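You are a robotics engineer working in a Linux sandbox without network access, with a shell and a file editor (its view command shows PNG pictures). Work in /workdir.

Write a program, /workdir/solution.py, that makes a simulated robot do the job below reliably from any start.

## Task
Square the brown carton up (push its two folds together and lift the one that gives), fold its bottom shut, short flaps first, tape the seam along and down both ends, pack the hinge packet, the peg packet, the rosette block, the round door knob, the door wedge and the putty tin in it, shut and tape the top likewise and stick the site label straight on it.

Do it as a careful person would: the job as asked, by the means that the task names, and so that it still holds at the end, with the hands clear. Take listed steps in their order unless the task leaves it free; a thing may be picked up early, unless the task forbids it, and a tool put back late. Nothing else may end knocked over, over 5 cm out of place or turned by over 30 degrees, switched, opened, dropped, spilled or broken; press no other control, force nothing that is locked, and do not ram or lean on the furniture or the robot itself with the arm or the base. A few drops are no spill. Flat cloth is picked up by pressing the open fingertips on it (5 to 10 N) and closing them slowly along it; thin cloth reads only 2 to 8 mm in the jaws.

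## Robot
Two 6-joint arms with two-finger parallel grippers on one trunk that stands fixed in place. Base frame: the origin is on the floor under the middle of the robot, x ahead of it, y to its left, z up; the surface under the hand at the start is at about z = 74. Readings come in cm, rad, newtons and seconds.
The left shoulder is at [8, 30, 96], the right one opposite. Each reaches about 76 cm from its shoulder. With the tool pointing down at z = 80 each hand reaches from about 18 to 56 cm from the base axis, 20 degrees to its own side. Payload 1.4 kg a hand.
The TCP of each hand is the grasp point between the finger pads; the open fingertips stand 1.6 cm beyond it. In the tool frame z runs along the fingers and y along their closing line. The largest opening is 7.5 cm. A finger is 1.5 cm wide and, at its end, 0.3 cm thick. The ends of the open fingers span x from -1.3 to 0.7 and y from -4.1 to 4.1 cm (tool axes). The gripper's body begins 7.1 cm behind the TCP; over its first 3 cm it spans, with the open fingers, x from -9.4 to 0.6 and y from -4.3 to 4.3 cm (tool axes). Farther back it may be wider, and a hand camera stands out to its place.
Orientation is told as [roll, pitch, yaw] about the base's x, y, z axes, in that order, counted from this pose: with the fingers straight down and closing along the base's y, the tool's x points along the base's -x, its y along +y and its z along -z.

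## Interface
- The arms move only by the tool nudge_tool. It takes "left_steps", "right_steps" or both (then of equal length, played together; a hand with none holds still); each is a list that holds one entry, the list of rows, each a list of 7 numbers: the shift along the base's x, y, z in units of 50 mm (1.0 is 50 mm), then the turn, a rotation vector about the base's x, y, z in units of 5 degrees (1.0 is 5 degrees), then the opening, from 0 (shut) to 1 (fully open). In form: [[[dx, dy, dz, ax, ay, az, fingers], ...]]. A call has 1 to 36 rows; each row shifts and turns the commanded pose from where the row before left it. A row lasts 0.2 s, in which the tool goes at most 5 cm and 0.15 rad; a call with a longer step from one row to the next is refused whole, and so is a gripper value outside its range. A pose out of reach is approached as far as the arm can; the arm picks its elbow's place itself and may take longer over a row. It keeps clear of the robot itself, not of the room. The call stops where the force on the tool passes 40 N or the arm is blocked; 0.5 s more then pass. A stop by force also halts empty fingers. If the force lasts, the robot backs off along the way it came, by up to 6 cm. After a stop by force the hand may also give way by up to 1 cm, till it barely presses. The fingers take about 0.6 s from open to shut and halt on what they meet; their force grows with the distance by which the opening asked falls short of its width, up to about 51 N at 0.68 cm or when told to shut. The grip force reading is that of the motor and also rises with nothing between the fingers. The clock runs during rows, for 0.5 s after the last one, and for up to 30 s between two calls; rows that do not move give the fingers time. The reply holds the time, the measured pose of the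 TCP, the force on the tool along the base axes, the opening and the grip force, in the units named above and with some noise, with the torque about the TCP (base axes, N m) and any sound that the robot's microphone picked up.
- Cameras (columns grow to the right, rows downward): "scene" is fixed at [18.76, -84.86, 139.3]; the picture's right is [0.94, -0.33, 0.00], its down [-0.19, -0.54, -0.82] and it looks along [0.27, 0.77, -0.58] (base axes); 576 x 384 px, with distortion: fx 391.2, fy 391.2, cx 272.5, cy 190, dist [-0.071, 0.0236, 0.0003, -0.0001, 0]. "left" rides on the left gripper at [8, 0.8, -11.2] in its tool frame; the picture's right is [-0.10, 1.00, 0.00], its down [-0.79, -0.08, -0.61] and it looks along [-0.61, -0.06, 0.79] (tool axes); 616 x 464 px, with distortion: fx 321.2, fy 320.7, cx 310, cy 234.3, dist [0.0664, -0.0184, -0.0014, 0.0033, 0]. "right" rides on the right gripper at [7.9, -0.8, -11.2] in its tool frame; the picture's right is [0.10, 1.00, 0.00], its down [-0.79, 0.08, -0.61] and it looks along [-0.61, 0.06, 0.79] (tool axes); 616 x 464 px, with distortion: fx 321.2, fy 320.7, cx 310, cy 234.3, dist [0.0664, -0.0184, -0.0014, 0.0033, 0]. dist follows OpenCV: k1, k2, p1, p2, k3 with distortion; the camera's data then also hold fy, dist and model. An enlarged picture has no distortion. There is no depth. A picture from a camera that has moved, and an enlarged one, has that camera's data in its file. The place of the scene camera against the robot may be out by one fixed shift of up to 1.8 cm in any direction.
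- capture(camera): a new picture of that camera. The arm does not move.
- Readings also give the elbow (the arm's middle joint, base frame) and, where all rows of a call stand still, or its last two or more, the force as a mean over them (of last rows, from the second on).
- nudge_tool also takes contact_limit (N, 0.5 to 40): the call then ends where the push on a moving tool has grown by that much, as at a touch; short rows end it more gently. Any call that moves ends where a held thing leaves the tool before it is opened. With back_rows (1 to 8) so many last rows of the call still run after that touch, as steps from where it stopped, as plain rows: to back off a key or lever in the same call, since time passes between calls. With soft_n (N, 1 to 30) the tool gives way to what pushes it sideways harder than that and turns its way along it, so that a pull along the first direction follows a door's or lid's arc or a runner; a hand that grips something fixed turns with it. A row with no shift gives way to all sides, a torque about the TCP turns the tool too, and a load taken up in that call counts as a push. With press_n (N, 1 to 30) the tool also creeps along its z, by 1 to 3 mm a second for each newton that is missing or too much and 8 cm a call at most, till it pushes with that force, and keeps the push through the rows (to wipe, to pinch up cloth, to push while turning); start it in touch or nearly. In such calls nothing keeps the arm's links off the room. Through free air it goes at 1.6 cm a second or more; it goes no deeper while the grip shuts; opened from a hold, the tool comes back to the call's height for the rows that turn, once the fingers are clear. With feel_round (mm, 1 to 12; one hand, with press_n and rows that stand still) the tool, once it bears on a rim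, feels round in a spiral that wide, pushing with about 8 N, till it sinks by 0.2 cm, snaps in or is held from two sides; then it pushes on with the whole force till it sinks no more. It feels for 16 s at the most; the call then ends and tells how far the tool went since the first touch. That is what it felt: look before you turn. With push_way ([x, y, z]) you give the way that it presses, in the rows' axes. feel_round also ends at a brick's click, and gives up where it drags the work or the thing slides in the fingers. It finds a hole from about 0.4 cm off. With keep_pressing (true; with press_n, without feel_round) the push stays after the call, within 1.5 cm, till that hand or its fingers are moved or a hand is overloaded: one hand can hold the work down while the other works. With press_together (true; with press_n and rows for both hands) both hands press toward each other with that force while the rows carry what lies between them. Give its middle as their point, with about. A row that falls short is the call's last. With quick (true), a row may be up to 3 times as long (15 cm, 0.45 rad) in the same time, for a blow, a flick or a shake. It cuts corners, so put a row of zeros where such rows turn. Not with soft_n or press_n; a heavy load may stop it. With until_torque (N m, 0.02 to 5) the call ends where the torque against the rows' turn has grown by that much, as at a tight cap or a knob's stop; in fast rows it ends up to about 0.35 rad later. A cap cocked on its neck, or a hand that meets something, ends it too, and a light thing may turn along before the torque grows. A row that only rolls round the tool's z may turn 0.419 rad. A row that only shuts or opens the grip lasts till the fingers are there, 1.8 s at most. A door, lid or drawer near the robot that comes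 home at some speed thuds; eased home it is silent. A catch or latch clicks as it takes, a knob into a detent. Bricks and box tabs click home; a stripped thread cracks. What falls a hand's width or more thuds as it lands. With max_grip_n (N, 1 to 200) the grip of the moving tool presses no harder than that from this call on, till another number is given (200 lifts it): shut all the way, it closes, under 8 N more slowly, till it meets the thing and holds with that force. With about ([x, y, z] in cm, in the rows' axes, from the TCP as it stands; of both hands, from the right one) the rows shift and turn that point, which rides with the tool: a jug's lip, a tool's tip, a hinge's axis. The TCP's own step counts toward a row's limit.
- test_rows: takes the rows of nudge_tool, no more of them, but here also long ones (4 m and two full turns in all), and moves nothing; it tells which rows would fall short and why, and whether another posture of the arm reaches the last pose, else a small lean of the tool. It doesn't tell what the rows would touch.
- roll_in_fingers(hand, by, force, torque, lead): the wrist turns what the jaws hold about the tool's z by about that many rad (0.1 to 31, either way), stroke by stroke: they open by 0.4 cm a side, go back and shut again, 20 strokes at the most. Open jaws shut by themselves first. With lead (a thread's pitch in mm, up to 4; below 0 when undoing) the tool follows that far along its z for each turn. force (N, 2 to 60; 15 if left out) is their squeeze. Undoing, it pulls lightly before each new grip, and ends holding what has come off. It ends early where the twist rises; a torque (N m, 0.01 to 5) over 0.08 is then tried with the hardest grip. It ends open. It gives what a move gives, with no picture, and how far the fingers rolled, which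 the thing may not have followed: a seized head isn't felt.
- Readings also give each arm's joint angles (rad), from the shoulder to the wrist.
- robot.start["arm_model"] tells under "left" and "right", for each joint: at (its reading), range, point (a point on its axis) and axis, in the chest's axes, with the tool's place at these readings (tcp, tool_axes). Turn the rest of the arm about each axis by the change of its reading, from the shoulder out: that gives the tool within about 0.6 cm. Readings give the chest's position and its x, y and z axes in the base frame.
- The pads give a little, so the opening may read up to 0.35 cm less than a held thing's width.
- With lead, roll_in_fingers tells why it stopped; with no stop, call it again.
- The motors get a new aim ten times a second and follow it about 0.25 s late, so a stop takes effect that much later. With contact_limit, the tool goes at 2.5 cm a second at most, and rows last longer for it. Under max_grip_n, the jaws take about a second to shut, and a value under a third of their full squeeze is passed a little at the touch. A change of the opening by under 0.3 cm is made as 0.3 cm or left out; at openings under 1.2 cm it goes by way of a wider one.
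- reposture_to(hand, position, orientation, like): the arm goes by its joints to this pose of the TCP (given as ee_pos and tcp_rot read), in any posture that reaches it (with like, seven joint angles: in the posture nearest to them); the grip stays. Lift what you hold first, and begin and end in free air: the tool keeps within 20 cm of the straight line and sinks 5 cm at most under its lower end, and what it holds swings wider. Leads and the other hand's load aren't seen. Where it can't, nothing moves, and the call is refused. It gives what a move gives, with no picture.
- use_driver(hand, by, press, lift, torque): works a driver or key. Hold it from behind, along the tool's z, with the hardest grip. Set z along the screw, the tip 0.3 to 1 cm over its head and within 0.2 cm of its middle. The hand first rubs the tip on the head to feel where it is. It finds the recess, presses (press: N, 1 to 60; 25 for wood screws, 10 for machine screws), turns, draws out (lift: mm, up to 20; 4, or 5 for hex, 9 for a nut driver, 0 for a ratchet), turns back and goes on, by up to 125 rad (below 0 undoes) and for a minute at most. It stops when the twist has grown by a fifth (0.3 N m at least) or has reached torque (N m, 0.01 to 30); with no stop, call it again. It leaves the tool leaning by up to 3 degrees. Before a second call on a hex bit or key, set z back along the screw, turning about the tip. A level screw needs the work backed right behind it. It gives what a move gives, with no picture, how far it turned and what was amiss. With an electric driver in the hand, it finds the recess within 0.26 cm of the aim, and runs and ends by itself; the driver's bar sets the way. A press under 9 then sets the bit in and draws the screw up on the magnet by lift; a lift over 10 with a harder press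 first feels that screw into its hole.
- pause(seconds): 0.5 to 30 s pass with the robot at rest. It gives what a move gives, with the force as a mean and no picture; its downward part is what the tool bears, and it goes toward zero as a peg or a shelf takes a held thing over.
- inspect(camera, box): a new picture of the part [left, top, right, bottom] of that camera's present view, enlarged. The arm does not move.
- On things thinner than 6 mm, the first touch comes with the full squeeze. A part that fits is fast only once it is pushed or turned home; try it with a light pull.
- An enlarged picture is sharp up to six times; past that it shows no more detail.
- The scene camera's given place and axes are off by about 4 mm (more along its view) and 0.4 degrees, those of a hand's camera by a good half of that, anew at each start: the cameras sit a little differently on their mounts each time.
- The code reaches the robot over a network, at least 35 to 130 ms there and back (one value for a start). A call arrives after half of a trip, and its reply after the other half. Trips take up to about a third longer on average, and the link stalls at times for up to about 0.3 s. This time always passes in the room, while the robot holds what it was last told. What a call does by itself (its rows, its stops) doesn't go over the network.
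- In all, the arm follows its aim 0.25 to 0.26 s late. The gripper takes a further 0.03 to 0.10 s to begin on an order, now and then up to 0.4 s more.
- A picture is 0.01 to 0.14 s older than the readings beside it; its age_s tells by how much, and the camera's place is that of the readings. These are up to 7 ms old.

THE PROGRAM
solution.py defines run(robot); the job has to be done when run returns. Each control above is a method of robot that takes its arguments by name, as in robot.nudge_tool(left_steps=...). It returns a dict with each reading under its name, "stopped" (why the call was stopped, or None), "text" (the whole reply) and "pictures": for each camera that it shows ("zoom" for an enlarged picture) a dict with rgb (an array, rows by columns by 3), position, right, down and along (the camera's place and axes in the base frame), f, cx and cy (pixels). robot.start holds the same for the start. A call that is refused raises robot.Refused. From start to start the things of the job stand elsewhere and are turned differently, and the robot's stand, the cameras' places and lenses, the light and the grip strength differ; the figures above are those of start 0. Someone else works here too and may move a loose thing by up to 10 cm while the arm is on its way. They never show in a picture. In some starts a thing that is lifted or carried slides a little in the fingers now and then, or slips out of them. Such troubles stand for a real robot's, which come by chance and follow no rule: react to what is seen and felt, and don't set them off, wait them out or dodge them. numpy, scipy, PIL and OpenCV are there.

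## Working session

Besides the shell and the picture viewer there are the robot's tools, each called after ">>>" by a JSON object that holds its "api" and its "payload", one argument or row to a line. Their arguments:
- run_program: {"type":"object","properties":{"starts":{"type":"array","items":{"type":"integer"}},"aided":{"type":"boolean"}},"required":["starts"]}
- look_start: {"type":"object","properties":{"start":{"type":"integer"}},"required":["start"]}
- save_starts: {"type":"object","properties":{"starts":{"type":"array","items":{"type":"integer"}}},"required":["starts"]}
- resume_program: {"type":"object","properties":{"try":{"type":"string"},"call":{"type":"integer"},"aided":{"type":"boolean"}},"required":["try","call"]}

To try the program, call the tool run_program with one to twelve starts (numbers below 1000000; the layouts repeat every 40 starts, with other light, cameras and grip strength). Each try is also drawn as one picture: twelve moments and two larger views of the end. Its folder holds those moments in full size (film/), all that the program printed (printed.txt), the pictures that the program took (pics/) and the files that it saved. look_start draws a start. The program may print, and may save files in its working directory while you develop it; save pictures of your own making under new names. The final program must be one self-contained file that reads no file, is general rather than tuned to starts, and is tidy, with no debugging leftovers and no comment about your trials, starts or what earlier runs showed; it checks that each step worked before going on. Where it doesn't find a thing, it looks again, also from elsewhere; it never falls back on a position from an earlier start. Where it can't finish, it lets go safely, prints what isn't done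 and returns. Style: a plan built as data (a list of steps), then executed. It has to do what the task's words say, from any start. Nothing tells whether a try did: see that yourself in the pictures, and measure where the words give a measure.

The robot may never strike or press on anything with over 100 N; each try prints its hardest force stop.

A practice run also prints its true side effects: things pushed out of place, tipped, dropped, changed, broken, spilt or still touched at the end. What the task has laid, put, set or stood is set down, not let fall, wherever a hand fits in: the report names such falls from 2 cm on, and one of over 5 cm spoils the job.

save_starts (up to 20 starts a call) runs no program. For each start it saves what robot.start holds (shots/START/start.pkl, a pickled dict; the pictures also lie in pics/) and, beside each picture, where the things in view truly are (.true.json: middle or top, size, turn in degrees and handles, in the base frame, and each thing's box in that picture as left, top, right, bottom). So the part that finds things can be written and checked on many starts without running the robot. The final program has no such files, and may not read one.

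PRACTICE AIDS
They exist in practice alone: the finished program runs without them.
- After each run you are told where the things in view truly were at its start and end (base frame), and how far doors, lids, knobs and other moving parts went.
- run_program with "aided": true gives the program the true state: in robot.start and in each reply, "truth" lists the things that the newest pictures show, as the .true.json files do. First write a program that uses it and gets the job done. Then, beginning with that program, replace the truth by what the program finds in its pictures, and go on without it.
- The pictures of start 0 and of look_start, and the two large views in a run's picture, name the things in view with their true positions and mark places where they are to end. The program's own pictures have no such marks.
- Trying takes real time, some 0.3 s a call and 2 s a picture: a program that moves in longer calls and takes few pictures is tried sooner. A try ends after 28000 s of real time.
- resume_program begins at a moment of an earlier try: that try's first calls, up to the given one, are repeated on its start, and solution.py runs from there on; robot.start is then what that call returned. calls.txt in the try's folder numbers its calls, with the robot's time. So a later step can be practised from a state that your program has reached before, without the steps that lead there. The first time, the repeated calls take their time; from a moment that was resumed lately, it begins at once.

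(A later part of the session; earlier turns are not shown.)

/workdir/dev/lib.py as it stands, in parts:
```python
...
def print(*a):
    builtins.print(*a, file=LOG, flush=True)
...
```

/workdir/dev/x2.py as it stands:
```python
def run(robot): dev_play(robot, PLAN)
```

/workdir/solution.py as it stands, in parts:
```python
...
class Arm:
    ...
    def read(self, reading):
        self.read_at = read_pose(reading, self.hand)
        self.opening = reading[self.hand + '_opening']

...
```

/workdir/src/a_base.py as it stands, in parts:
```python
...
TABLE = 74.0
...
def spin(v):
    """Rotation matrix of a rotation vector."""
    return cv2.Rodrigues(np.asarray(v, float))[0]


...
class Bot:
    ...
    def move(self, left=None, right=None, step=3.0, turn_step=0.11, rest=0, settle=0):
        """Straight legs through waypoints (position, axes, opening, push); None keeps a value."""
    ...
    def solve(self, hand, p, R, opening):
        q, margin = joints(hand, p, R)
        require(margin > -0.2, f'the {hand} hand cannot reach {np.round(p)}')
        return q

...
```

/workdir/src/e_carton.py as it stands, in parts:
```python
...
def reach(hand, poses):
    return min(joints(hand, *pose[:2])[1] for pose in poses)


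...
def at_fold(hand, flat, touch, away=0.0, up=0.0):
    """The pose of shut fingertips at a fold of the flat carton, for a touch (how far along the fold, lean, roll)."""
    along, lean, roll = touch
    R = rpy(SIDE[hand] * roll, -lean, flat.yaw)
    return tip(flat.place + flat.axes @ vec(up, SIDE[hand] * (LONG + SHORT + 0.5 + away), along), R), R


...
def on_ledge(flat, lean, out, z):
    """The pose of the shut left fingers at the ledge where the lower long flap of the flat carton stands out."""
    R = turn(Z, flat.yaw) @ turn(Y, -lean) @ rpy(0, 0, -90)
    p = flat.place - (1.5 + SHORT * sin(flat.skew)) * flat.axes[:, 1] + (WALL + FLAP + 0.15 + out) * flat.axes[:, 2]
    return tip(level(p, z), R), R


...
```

```bash
cd /workdir; cat src/z_plan.py; cat src/y_mend.py
```

```text
# ---------------------------------------------------------------- the plan

def always(bot):
    return True


def still_flat(bot):
    return bot.things['carton'].skew < -30 and lying(bot)


def lying(bot):
    return bot.things['carton'].pitch != 0


def closed_end_up(bot):
    return not lying(bot) and bot.things['carton'].lower[0] < 45


def short_flaps_up(bot):
    return min(bot.things['carton'].upper[:2]) < 70 or 'jammed' in bot.known


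def long_flaps_up(bot):
    return min(bot.things['carton'].upper[2:]) < 80


def fewer_packed_than(count):
    return lambda bot: sum(name not in bot.things for name in ITEMS) < count


def unheld(bot):
    return not norm(bot.left.push)


def label_on_feeder(bot):
    if 'label grip' not in bot.known:
        return True
    return best_fit([bot.things['feeder']], watch(bot, 'feeder', ['right'], 0), [1.5, 1.5, 6], others_than(bot, 'feeder'))[1] > 0.03


def label_not_laid(bot):
    return 'label' not in bot.known


def shut_and_tape(end, depth, hold):
    """The stages for one end of the carton; its short flaps are bent to `depth` degrees for `hold` seconds."""
    strip = [(long_flaps_up, fold_long_flaps), (unheld, set_straight), (unheld, hold_down), (always, fetch_gun, REVERSED),
             (always, lay_tape), (always, cut_tape), (always, lay_gun_by), (always, check_strip)]
    return [(f'fold the {end} shut and tape its seam', [(short_flaps_up, fold_short_flaps, depth, hold), *strip]),
            ('turn the carton round', [(always, swap_ends)]),
            (f'tape the {end} down its other end', strip)]


# Each stage is an aim and its steps; each step is a condition, an action and the action's arguments.
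PLAN = [
    ('calibrate the arms and cameras', [(always, calibrate)]),
    ('find the things', [(always, take_stock)]),
    ('lay the tape gun ready', [(always, park_gun)]),
    ('clear the work place', [(always, clear_work_place)]),
    ('square the carton up', [(still_flat, bring_carton), (still_flat, square_up), (lying, stand_up), (always, true_up)]),
    *shut_and_tape('bottom', 153, 3),
    ('turn the carton over', [(closed_end_up, lay_over), (lying, stand_up)]),
    *[(f'pack thing {count} of {len(ITEMS)}', [(fewer_packed_than(count), pack_one), (always, check_packed)])
      for count in range(1, len(ITEMS) + 1)],
    *shut_and_tape('top', 138, 30),
    ('put the tape gun back', [(always, make_room_for_gun), (always, return_gun)]),
    ('stick the label on', [(label_on_feeder, take_label), (label_not_laid, lay_label), (always, press_label)]),
]
ATTEMPTS = 4


def carry_out(bot, aim, steps):
    """Runs a stage; after trouble it puts things right and begins anew. Returns the trouble that remains, if any."""
    trouble = None
    for _ in range(ATTEMPTS):
        try:
            if trouble:
                print(f'Trying again to {aim}: {trouble}.')
                recover(bot)
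            for condition, action, *arguments in steps:
                if condition(bot):
                    bot.known['carton before'] = bot.things.get('carton')
                    action(bot, *arguments)
            return None
        except (Trouble, bot.robot.Refused) as error:
            trouble = error
    return trouble


def run(robot):
    bot, undone = Bot(robot), []
    for number, (aim, steps) in enumerate(PLAN):
        trouble = carry_out(bot, aim, steps)
        if trouble:
            undone.append(f'{aim} ({trouble})')
            if not isinstance(trouble, Doubt):
                undone += [later for later, _ in PLAN[number + 1:]]
                break
    try:
        let_go(bot)
    except (Trouble, robot.Refused) as trouble:
        undone.append(f'take the hands clear ({trouble})')
    print('Not done: ' + '; '.join(undone) + '.' if undone else 'The carton is packed, taped and labelled.')


# ---------------------------------------------------------------- putting things right after trouble

def withdraw(bot, arm):
    """Takes the push off a hand and draws it back along its fingers, then upward till it is clear of all things."""
    (p, R), opening = arm.aim, np.clip(arm.grip or arm.opening / 7.5 + 0.2, 0.25, 1) * (not arm.holds)
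    way = [(p - 3 * R[:, 2] * (not arm.holds) + up * Z, R) for up in range(1, 25, 2)]
    way = [pose for pose in way if joints(arm.hand, *pose)[1] > -0.05]
    free = [clearance(bot, arm.hand, pose, 7.5 * opening, blocks_of(bot), -1) > 2 for pose in [(p, R), *way]]
    bot.go(arm.hand, (None, None, opening, NONE), rest=2)
    if way and not free[0]:
        bot.go(arm.hand, *way[:(free + [True]).index(True)], step=1.5)


def let_go(bot, keep=None):
    """Sets down what the hands hold, but for one thing to keep, and takes them clear of the work."""
    bot.wait(1)
    for name, place in bot.lost.items():
        if name in SIZES:
            bot.things[name] = Thing((30, 30, 20) if name == 'gun' else (12, 12, 8), place, name=name)
    for arm in (bot.right, bot.left):
        if arm.holds in {'carton', 'label'} - {keep}:
            arm.hold(None)
        withdraw(bot, arm)
    if bot.right.holds == 'gun':
        lay_gun_by(bot)
    if bot.left.holds:
        set_down(bot, *bot.known['taken'])
    travel(bot, **{h: (*posture(h, REST), bot.arm[h].idle()) for h in HANDS})


def fell_in(bot, name):
    """Whether a thing has slipped out right over the open carton, or is seen in it; then it counts as packed."""
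    if name not in ITEMS or lying(bot):
        return False
    thing = Thing(SIZES[name], bot.lost[name], name=name)
    if bot.things['carton'].block().distance(thing.centre) > 0 and not in_carton(bot, thing):
        return False
    bot.known['packed'] = thing
    del bot.things[name]
    return True


def recover(bot):
    """Frees the hands, then finds out how the carton stands and where anything that has slipped out lies."""
    box = bot.things.get('carton')
    if box and box.upper[2] > 60 and not bot.known['taped']:
        bot.things['carton'] = box.but(upper=(90, 90, 48, 48))
    let_go(bot, keep='label')
    for name in list(bot.lost):
        if name in SIZES:
            require(search(bot, name, HANDS, 40) or fell_in(bot, name), f'the {name} is not found')
        del bot.lost[name]
    if box:
        find(bot, 'carton', 'skew')
```

```bash
cd /workdir; cat dev/fin.py; cat dev/end.py; wc -l src/*.py
```

```text
"""python3 dev/fin.py [out] : the tidy program, without the dev calls"""
import glob,re,sys,ast
src=''.join(open(f).read() for f in sorted(glob.glob('/workdir/src/*.py')))
DEV=re.compile(r"(spy|spy_nip|spy_gun|spy_item|spy_label|spy_view|show|note|seen)\(|bot\.known\['target'\] =|bot\.look\('right'\)$")
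out=[]
for line in src.split('\n'):
    ind=re.match(' *',line)[0]; parts=line.strip().split('; ')
    if DEV.match(parts[0]) or (len(parts)>1 and any(DEV.match(p) for p in parts)):
        keep=[p for p in parts if not DEV.match(p)]
        out+= [ind+p for p in keep]
    else: out.append(line)
text='\n'.join(out); ast.parse(text)
assert not re.search(r"\b(spy\w*|show|note)\(|[^.\w]seen\(|'target'",text)
open(sys.argv[1] if sys.argv[1:] else '/workdir/solution.py','w').write(text); print(len(out),'lines, longest',max(map(len,out)))
"""python3 dev/end.py RUN [starts]: the finished carton from the right end, the left end, and the label"""
import sys,glob,json,cv2,numpy as np
rows=[]
for d in sorted(glob.glob(f'/workdir/runs/{sys.argv[1]}_start*')):
    k=d.split('start')[-1]
    if sys.argv[2:] and k not in sys.argv[2:]: continue
    P=[(int(f.split('/')[-1].split('_')[0]),f,json.load(open(f))) for f in glob.glob(d+'/pics/*_left.json')+glob.glob(d+'/pics/*_right.json')]; P.sort(key=lambda p:p[0])
    def last(cam,test): return [f for _,f,j in P if cam in f and test(j['along'],j['position'])][-1]
    pair=[i for i,(n,f,j) in enumerate(P) if 'right' in f and i and P[i-1][0]==n-1 and j['along'][1]>0.35][-1]
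    fs=[P[pair][1],P[pair-1][1],last('left',lambda a,p:True)]
    ims=[cv2.imread(f[:-4]+'png')[::-1,::-1] for f in fs]
    ims=[cv2.resize(i[150:,118:498],(330,272),interpolation=cv2.INTER_AREA) for i in ims]
    row=np.hstack(ims).copy(); cv2.putText(row,k,(4,22),0,.8,(0,255,255),2); rows.append(row)
rows+=[rows[0]*0]*(len(rows)%2)
cv2.imwrite('/workdir/tmp/m.png',np.vstack([np.hstack(rows[i:i+2]) for i in range(0,len(rows),2)]))
   396 src/a_base.py
   208 src/b_calib.py
   289 src/c_room.py
   136 src/d_fit.py
   249 src/d_see.py
   325 src/e_carton.py
    76 src/f_turn.py
   292 src/g_tape.py
   329 src/h_pack.py
   145 src/i_label.py
    56 src/y_mend.py
   105 src/z_plan.py
  2606 total
```

```bash
cd /workdir; cp -r src src_old9; python3 - <<'E'
import re
p='src/z_plan.py'; s=open(p).read()
s=s.replace("        except (Trouble, bot.robot.Refused) as error:\n            trouble = error","        except Exception as error:\n            trouble = error")
s=s.replace("    except (Trouble, robot.Refused) as trouble:\n","    except Exception as trouble:\n")
open(p,'w').write(s)
E
python3 dev/fin.py; awk 'length>136{print FILENAME":"FNR": "length}' solution.py
python3 - <<'E'
import ast,sys
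src=open('/workdir/solution.py').read(); t=ast.parse(src)
# unused locals / unused top-level names
names=[n.id for n in ast.walk(t) if isinstance(n,ast.Name) and isinstance(n.ctx,ast.Load)]+[n.attr for n in ast.walk(t) if isinstance(n,ast.Attribute)]
for n in t.body:
    if isinstance(n,(ast.FunctionDef,ast.ClassDef)) and n.name not in names: print('unused top',n.name)
    if isinstance(n,ast.Assign):
        for x in ast.walk(n):
            if isinstance(x,ast.Name) and isinstance(x.ctx,ast.Store) and x.id not in names: print('unused const',x.id)
    if isinstance(n,(ast.Import,ast.ImportFrom)):
        for a in n.names:
            if (a.asname or a.name).split('.')[0] not in names: print('unused import',a.name)
    if isinstance(n,ast.ClassDef):
        for m in n.body:
            if isinstance(m,ast.FunctionDef) and m.name not in names and not m.name.startswith('__'): print('unused method',n.name,m.name)
for f in ast.walk(t):
    if isinstance(f,ast.FunctionDef):
        st={x.id for x in ast.walk(f) if isinstance(x,ast.Name) and isinstance(x.ctx,ast.Store)}|{a.arg for a in f.args.args}
        ld={x.id for x in ast.walk(f) if isinstance(x,ast.Name) and isinstance(x.ctx,ast.Load)}
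        u=st-ld-{'_','self'}
        if u: print(f.name,f.lineno,u)
E
```

```text
2531 lines, longest 144
solution.py:1022: 138
solution.py:1316: 144
solution.py:1319: 140
solution.py:1403: 144
solution.py:1412: 137
solution.py:1568: 140
solution.py:2126: 140
solution.py:2189: 137
solution.py:2256: 138
unused method Arm felt
unused top run
always 2430 {'bot'}
solve 359 {'opening'}
```

```bash
cd /workdir; for n in 1022 1316 1319 1403 1412 1568 2126 2189 2256; do sed -n ${n}p solution.py; done; grep -n "felt" src/*.py dev/*.py | head -20; sed -n 352,380p solution.py
```

```text
                edges, faces, totals = edges + met @ weights, faces + suited @ on_faces[spots], totals + [*weights.sum(0), on_faces.sum()]
            poses = [at_fold(hand, track[0], touch, 1, up) for up in (0.7, 3, 6)] + [at_fold(hand, flat, touch, 0, 0.7) for flat in track[3::3]]
            return min(free, on_table, 1.0) + 10 * min(0.15, reach(hand, poses)) - abs(touch[0]) / 50 - touch[1] / 200 - abs(touch[2]) / 200
    bot.move([(*hover['left'][:2], 0), on_ledge(flat, 18, 1.3, TABLE + 1)], [(*hover['right'][:2], 5 / 7.5), (beside + Z,)], step=1.2, settle=1)
    bot.go('right', *[prong(flat, angle, R, 2.2, 2, down) for angle, down in ((105, 1), (120, 2), (132, 4), (139, 5))], step=1.5, rest=2)
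    bot.go('right', stage('right', 63, 0.9, 2), stage('right', 63, 0.9, back=4.5), stage('right', 50, 0.9, back=6, up=3, tilt=-8), step=1.5)
        blocks += [Thing((30, 44, 20), flat.place, flat.yaw) for flat in track_of(bot)] + [Thing((30, 51, 20), bot.known['squaring place'])]
        p, R, way = max((hook(bot.things[name], aside, lean) for aside in (0, 12, -12, 25, -25) for lean in range(40, 61, 4)), key=merit)
        return np.stack([left[:-1], left[1:], right[1:], right[:-1]], 1), np.stack([rim, np.roll(rim, -1, 0)], 1), np.array(['white'] * 4)
src/a_base.py:196:    def felt(self):
src/d_see.py:218:    """Looks closely whether a thing is upright or has fallen over; what the fingers have felt counts too. True if it is there."""
dev/aid.py:59:        note(f"[{tag}] t={b.robot.t:.0f} {h[0]} p={p.round(1)} dp={(p - a.aim[0]).round(1)} dR={np.degrees(rotvec(R @ a.aim[1].T)).round(0)} P={a.felt().round(1)} op={a.opening} q={np.degrees(a.angles()).round().astype(int)} lag={np.degrees(joints(h, *a.sent)[0] + a.offset - a.angles()).round().astype(int)}")
dev/lib.py:123:    def felt(self, h):
dev/lib.py:237:            print(f"[{tag}] t={self.r['t']:.1f} {h[0]} p={p} dp={p - self.aim[h][0]} dR={np.degrees(rotvec(R @ self.aim[h][1].T)).round(1)} F={self.force(h).round(0)} P={self.felt(h).round(1)} "
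dev/t1.py:15:        print(tag,'read',vec(d@a,d@s,d[2]).round(1),'true',vec(e@a,e@s,e[2]).round(1),'phi %.0f'%np.degrees(np.arctan2(G[:,0]@a,-G[2,0])),'P',b.felt('right').round(1),'m',(m2+5.4*Z-top).round(1),(a2-a).round(2),[round(t['now']) for n,t in b.truth.items() if n.endswith(('k bottom flap','front bottom flap'))])
dev/truth.py:72:    note(f'   <{tag}> t={bot.robot.t:.0f}', fresh, 'centre err', (G.T @ (c - o)).round(1), 'rot', np.degrees(G.T @ r).round(), *(('roller', (box.axes.T @ (true - top)).round(1), 'P', bot.right.felt().round(), tell(to_robot(bot, t[0]), *t[1:])) if G[2, 0] < -.7 else ()))
dev/truth.py:94:    note(f'   <{tag}> angle {a:.0f}', *[(F.T @ (bot.arm[h].tips() - c)).round(1) for h in HANDS], 'P', bot.left.felt().round(1), bot.right.felt().round(1))
dev/x3.py:10:            note(grip, up, 'lowest', (p + 1.6 * R[:, 2] + 0.6 * R[:, 0])[2] - TABLE, bot.left.felt().round(1), bot.robot.reply['left_contact_force'])

    def regain(self):
        """In free air: gives a hand whose command is no longer known exactly a new one."""
        for arm in self.arm.values():
            if (arm.astray or norm(arm.pose()[0] - arm.aim[0]) > 3) and not norm(arm.push):
                self.set_command(arm, *arm.sent)

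    def solve(self, hand, p, R, opening):
        q, margin = joints(hand, p, R)
        require(margin > -0.2, f'the {hand} hand cannot reach {np.round(p)}')
        return q

    def settle(self, hands):
        """Takes out what friction has left between the aim and the readings."""
        goals = {}
        for h in hands:
            arm = self.arm[h]
            p, R = arm.pose()
            if norm(p - arm.aim[0]) > 0.12 or norm(rotvec(R @ arm.aim[1].T)) > 0.02:
                q = joints(h, *arm.aim)[0]
                gap = np.clip(q - arm.angles(), -0.05, 0.05)
                off = np.abs(gap) > 0.0015
                arm.bias = arm.bias + off * gap * np.where(gap * arm.way > 0, 0.9, 0.4)
                arm.way = np.where(off, np.sign(gap), arm.way)
                goals[h] = [(*arm.command(q, arm.push), arm.grip)] * 2
        if goals:
            self.send(goals)

    def feel_down(self, *hands):
```

```bash
cd /workdir; sed -n 192,202p src/a_base.py; grep -n "solve(" src/*.py dev/aid.py dev/truth.py | grep -v linalg; cat dev/b.sh; sed -n 1,20p dev/aid.py; grep -n -B3 -A4 "poses = \[at_fold" src/e_carton.py;  grep -n -B6 -A2 "bot.move(\[(\*hover\['left'\]" src/e_carton.py
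```

```text
    def levers(self, q, point):
        p, R, points, axes = chain(self.hand, q)
        return np.cross(axes, p + R @ point - points) / 100

    def felt(self):
        """The hand's push on its work, from how far the joints trail their command."""
        q = self.angles()
        lag = joints(self.hand, *self.sent)[0] + self.offset - q - SLACK * self.way
        torque = STIFFNESS * lag - self.levers(q, self.load[1])[:, 2] * self.load[0]
        weight = 1 / (STIFFNESS * SLACK + 0.2)
        return np.linalg.lstsq(self.levers(q, self.point) * weight[:, None], torque * weight, rcond=None)[0]
src/a_base.py:341:                    ahead = self.solve(h, now[h][0] + shift * share, spin(angle * share) @ now[h][1], to[h][2])
src/a_base.py:359:    def solve(self, hand, p, R, opening):
dev/aid.py:52:    def solve(b, hand, p, R, opening):
dev/aid.py:54:        return Bot.solve(b, hand, p, R, opening) if not DRY else joints(hand, p, R)[0]
#!/bin/bash
cd /workdir; cat src/*.py dev/aid.py dev/truth.py "$@" > solution.py; python3 -m py_compile solution.py


# ================================================================ DEV ONLY
import builtins, resource, copy, glob, pickle, time, traceback
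np.set_printoptions(precision=2, suppress=True, linewidth=170, legacy='1.25')
DRY = globals().get('DRY', False)
LOG = open('log.txt', 'w'); LAG = open('lag.txt', 'w')
import sys, types
SOL = sys.modules['sol'] = types.ModuleType('sol')
Thing.tilt = np.zeros(2)
for _c in (Thing, Carton, Label): _c.__module__ = 'sol'; setattr(SOL, _c.__name__, _c)
def note(*a):
    builtins.print(*[round(float(v), 2) if isinstance(v, (float, np.floating)) else v for v in a], file=LOG, flush=True)
class Proxy:
    def __init__(s, robot):
        s.robot, s.start, s.Refused = robot, robot.start, robot.Refused
        s.truth, s.fresh, s.calls, s.last, s.t, s.reply = {}, {}, 0, 0, robot.start['t'], robot.start
        s.take(robot.start)
    def take(s, r):
        if r.get('truth'):
39-
40-        @cache
41-        def merit(hand, touch):
42:            poses = [at_fold(hand, track[0], touch, 1, up) for up in (0.7, 3, 6)] + [at_fold(hand, flat, touch, 0, 0.7) for flat in track[3::3]]
43-            free = min(clearance(bot, hand, pose, 0, blocks, -1) for pose in poses)
44-            on_table = min(p[0] for p, _ in poses) - bot.known['edges'][0] - 2
45-            return min(free, on_table, 1.0) + 10 * min(0.15, reach(hand, poses)) - abs(touch[0]) / 50 - touch[1] / 200 - abs(touch[2]) / 200
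46-
129-        fold = prong(flat, start, RR, 0.2 + start / 20)[0]
130-        return dict(left=(*on_ledge(flat, 18, 1.3, TABLE + 6), 1), right=(fold + 1.5 * right + 6 * Z, RR, 1)), flat, fold
131-
132-    hover, flat, fold = approach(bot, 'carton', plan)
133-    right, start, R = -flat.axes[:, 1], 90 + flat.skew, hover['right'][1]
134-    beside = fold + 1.5 * right
135:    bot.move([(*hover['left'][:2], 0), on_ledge(flat, 18, 1.3, TABLE + 1)], [(*hover['right'][:2], 5 / 7.5), (beside + Z,)], step=1.2, settle=1)
136-    bot.move([on_ledge(flat, 18, 1.3, TABLE)], [(beside - 0.3 * Z,)], step=0.4)
137-    bot.feel_down(*HANDS)
```

```bash
cd /workdir; python3 - <<'E'
import sys; sys.path.insert(0,'dev')
def sub(f,*p):
    s=open(f).read()
    for a,b in zip(p[::2],p[1::2]):
        assert s.count(a)==1,(f,a,s.count(a)); s=s.replace(a,b)
    open(f,'w').write(s)
s=open('src/a_base.py').read()
i=s.index("    def felt(self):"); j=s.index("rcond=None)[0]\n",i)+len("rcond=None)[0]\n")
felt=s[i:j]
s=s[:i].rstrip('\n')+'\n'+s[j:]
open('src/a_base.py','w').write(s)
import textwrap
sub('dev/aid.py',"Thing.tilt = np.zeros(2)\n","Thing.tilt = np.zeros(2)\n"+textwrap.dedent(felt)+"Arm.felt = felt\n")
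sub('src/a_base.py',"def solve(self, hand, p, R, opening):","def solve(self, hand, p, R):","spin(angle * share) @ now[h][1], to[h][2])","spin(angle * share) @ now[h][1])")
sub('src/e_carton.py',"            poses = [at_fold(hand, track[0], touch, 1, up) for up in (0.7, 3, 6)] + [at_fold(hand, flat, touch, 0, 0.7) for flat in track[3::3]]\n",
"            poses = [at_fold(hand, track[0], touch, 1, up) for up in (0.7, 3, 6)]\n            poses += [at_fold(hand, flat, touch, 0, 0.7) for flat in track[3::3]]\n",
"            return min(free, on_table, 1.0) + 10 * min(0.15, reach(hand, poses)) - abs(touch[0]) / 50 - touch[1] / 200 - abs(touch[2]) / 200\n",
"            ease = min(free, on_table, 1.0) + 10 * min(0.15, reach(hand, poses))\n            return ease - abs(touch[0]) / 50 - touch[1] / 200 - abs(touch[2]) / 200\n",
"    bot.move([(*hover['left'][:2], 0), on_ledge(flat, 18, 1.3, TABLE + 1)], [(*hover['right'][:2], 5 / 7.5), (beside + Z,)], step=1.2, settle=1)\n",
"    bot.move([(*hover['left'][:2], 0), on_ledge(flat, 18, 1.3, TABLE + 1)], [(*hover['right'][:2], 5 / 7.5), (beside + Z,)],\n             step=1.2, settle=1)\n")
E
sed -n 48,58p dev/aid.py; sed -n 186,200p src/a_base.py; grep -n "SLACK\|STIFFNESS" src/*.py | head; python3 dev/fin.py
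```

```text
        if 'survey' not in b.known and len(VIEWS) > 22: VIEWS[:-30] = [o if isinstance(o, dict) else light(o) for o in VIEWS[:-30]]
        for old in VIEWS[22:-8]: getattr(old, 'maps', {}).clear()
        return v
    def send(b, goals):
        b.goal = {h: g[-1] for h, g in goals.items()}
        return Bot.send(b, goals)
    def take(b, reply):
        Bot.take(b, reply)
        for h, (p, R, _) in getattr(b, 'goal', {}).items() if not DRY else ():
            a = b.arm[h]; d, r = norm(p - a.read_at[0]), np.degrees(norm(rotvec(R @ a.read_at[1].T)))
            if d > 2.5 or r > 6 or reply['stopped']: builtins.print(b.robot.calls, f"t={reply['t']:.1f}", b.known.get('tag'), h, f'dp={d:.1f} dR={r:.1f}', np.degrees(joints(h, p, R)[0] - joints(h, *a.read_at)[0]).round(1), np.degrees(joints(h, p, R)[0]).round(), reply[h + '_contact_force'], (reply['stopped'] or '')[:60], file=LAG, flush=True)
        return p + 1.6 * R[:, 2]

    def idle(self):
        """The opening for a way through free air."""
        return 0 if self.holds else 1

    def levers(self, q, point):
        p, R, points, axes = chain(self.hand, q)
        return np.cross(axes, p + R @ point - points) / 100

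    def command(self, q, push):
        """The pose to ask for; where a joint meets its limit, the others keep the work point in place."""
        torque = self.levers(q, self.point) @ push + self.levers(q, self.load[1])[:, 2] * self.load[0]
        wish = q - self.offset + SLACK * self.way + self.bias + torque / STIFFNESS
        held = np.clip(wish, LIMITS[:, 0], LIMITS[:, 1])
src/a_base.py:106:STIFFNESS = vec(80, 80, 80, 11, 10, 10)
src/a_base.py:107:SLACK = vec(0.007, 0.020, 0.017, 0.017, 0.013, 0.013)
src/a_base.py:199:        wish = q - self.offset + SLACK * self.way + self.bias + torque / STIFFNESS
2526 lines, longest 140
```

```bash
cd /workdir; grep -n -A3 "def solve" dev/aid.py; sed -i 's/def solve(b, hand, p, R, opening):/def solve(b, hand, p, R):/; s/Bot.solve(b, hand, p, R, opening)/Bot.solve(b, hand, p, R)/' dev/aid.py; grep -n -A3 "def solve" dev/aid.py; grep -rn "\.solve(" src dev/aid.py dev/truth.py | grep -v linalg; cat dev/d.sh
```

```text
60:    def solve(b, hand, p, R, opening):
61-        if DRY: DRY(b, hand, p, R, opening)
62-        return Bot.solve(b, hand, p, R, opening) if not DRY else joints(hand, p, R)[0]
63-def show(b, tag='', hands=HANDS):
60:    def solve(b, hand, p, R):
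61-        if DRY: DRY(b, hand, p, R, opening)
62-        return Bot.solve(b, hand, p, R) if not DRY else joints(hand, p, R)[0]
63-def show(b, tag='', hands=HANDS):
src/a_base.py:333:                    ahead = self.solve(h, now[h][0] + shift * share, spin(angle * share) @ now[h][1])
dev/aid.py:62:        return Bot.solve(b, hand, p, R) if not DRY else joints(hand, p, R)[0]
#!/bin/bash
cd /workdir; (python3 dev/dry.py ${X:-dev/x2.py} ${1:-0 1 2 3 4 5 6 7 8} > tmp/d1.txt 2>&1 & python3 dev/dry.py ${X:-dev/x2.py} ${2:-9 11 12 13 14 15 16 17 18} > tmp/d2.txt 2>&1; wait); cat tmp/d1.txt tmp/d2.txt | grep -E "^ +[0-9]+ |FAILED|Error" | cut -c1-170 | uniq | sort -k2,2 -s | awk '{c[$2]++; if (c[$2]<=18) print}' | head -${N:-70}
```

```bash
cd /workdir; sed -i "s/if DRY: DRY(b, hand, p, R, opening)/if DRY: DRY(b, hand, p, R, sys._getframe(1).f_locals['to'][hand][2])/" dev/aid.py; time X=dev/x2.py N=10 dev/d.sh "0" "1"; tail -3 tmp/d1.txt | cut -c1-200; python3 dev/fin.py; diff tmp/clean_2.py solution.py; cp solution.py tmp/clean_3.py
```

```text
t 962
2526 lines, longest 140
196,203d195
<     def felt(self):
<         """The hand's push on its work, from how far the joints trail their command."""
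<         q = self.angles()
<         lag = joints(self.hand, *self.sent)[0] + self.offset - q - SLACK * self.way
<         torque = STIFFNESS * lag - self.levers(q, self.load[1])[:, 2] * self.load[0]
<         weight = 1 / (STIFFNESS * SLACK + 0.2)
<         return np.linalg.lstsq(self.levers(q, self.point) * weight[:, None], torque * weight, rcond=None)[0]
< 
341c333
<                     ahead = self.solve(h, now[h][0] + shift * share, spin(angle * share) @ now[h][1], to[h][2])
---
>                     ahead = self.solve(h, now[h][0] + shift * share, spin(angle * share) @ now[h][1])
359c351
<     def solve(self, hand, p, R, opening):
---
>     def solve(self, hand, p, R):
1316c1308,1309
<             poses = [at_fold(hand, track[0], touch, 1, up) for up in (0.7, 3, 6)] + [at_fold(hand, flat, touch, 0, 0.7) for flat in track[3::3]]
---
>             poses = [at_fold(hand, track[0], touch, 1, up) for up in (0.7, 3, 6)]
>             poses += [at_fold(hand, flat, touch, 0, 0.7) for flat in track[3::3]]
1319c1312,1313
<             return min(free, on_table, 1.0) + 10 * min(0.15, reach(hand, poses)) - abs(touch[0]) / 50 - touch[1] / 200 - abs(touch[2]) / 200
---
>             ease = min(free, on_table, 1.0) + 10 * min(0.15, reach(hand, poses))
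>             return ease - abs(touch[0]) / 50 - touch[1] / 200 - abs(touch[2]) / 200
1403c1397,1398
<     bot.move([(*hover['left'][:2], 0), on_ledge(flat, 18, 1.3, TABLE + 1)], [(*hover['right'][:2], 5 / 7.5), (beside + Z,)], step=1.2, settle=1)
---
>     bot.move([(*hover['left'][:2], 0), on_ledge(flat, 18, 1.3, TABLE + 1)], [(*hover['right'][:2], 5 / 7.5), (beside + Z,)],
>              step=1.2, settle=1)
2512c2507
<         except (Trouble, bot.robot.Refused) as error:
---
>         except Exception as error:
2528c2523
<     except (Trouble, robot.Refused) as trouble:
---
>     except Exception as trouble:
real	0m18.496s
user	0m34.323s
sys	0m0.205s
```

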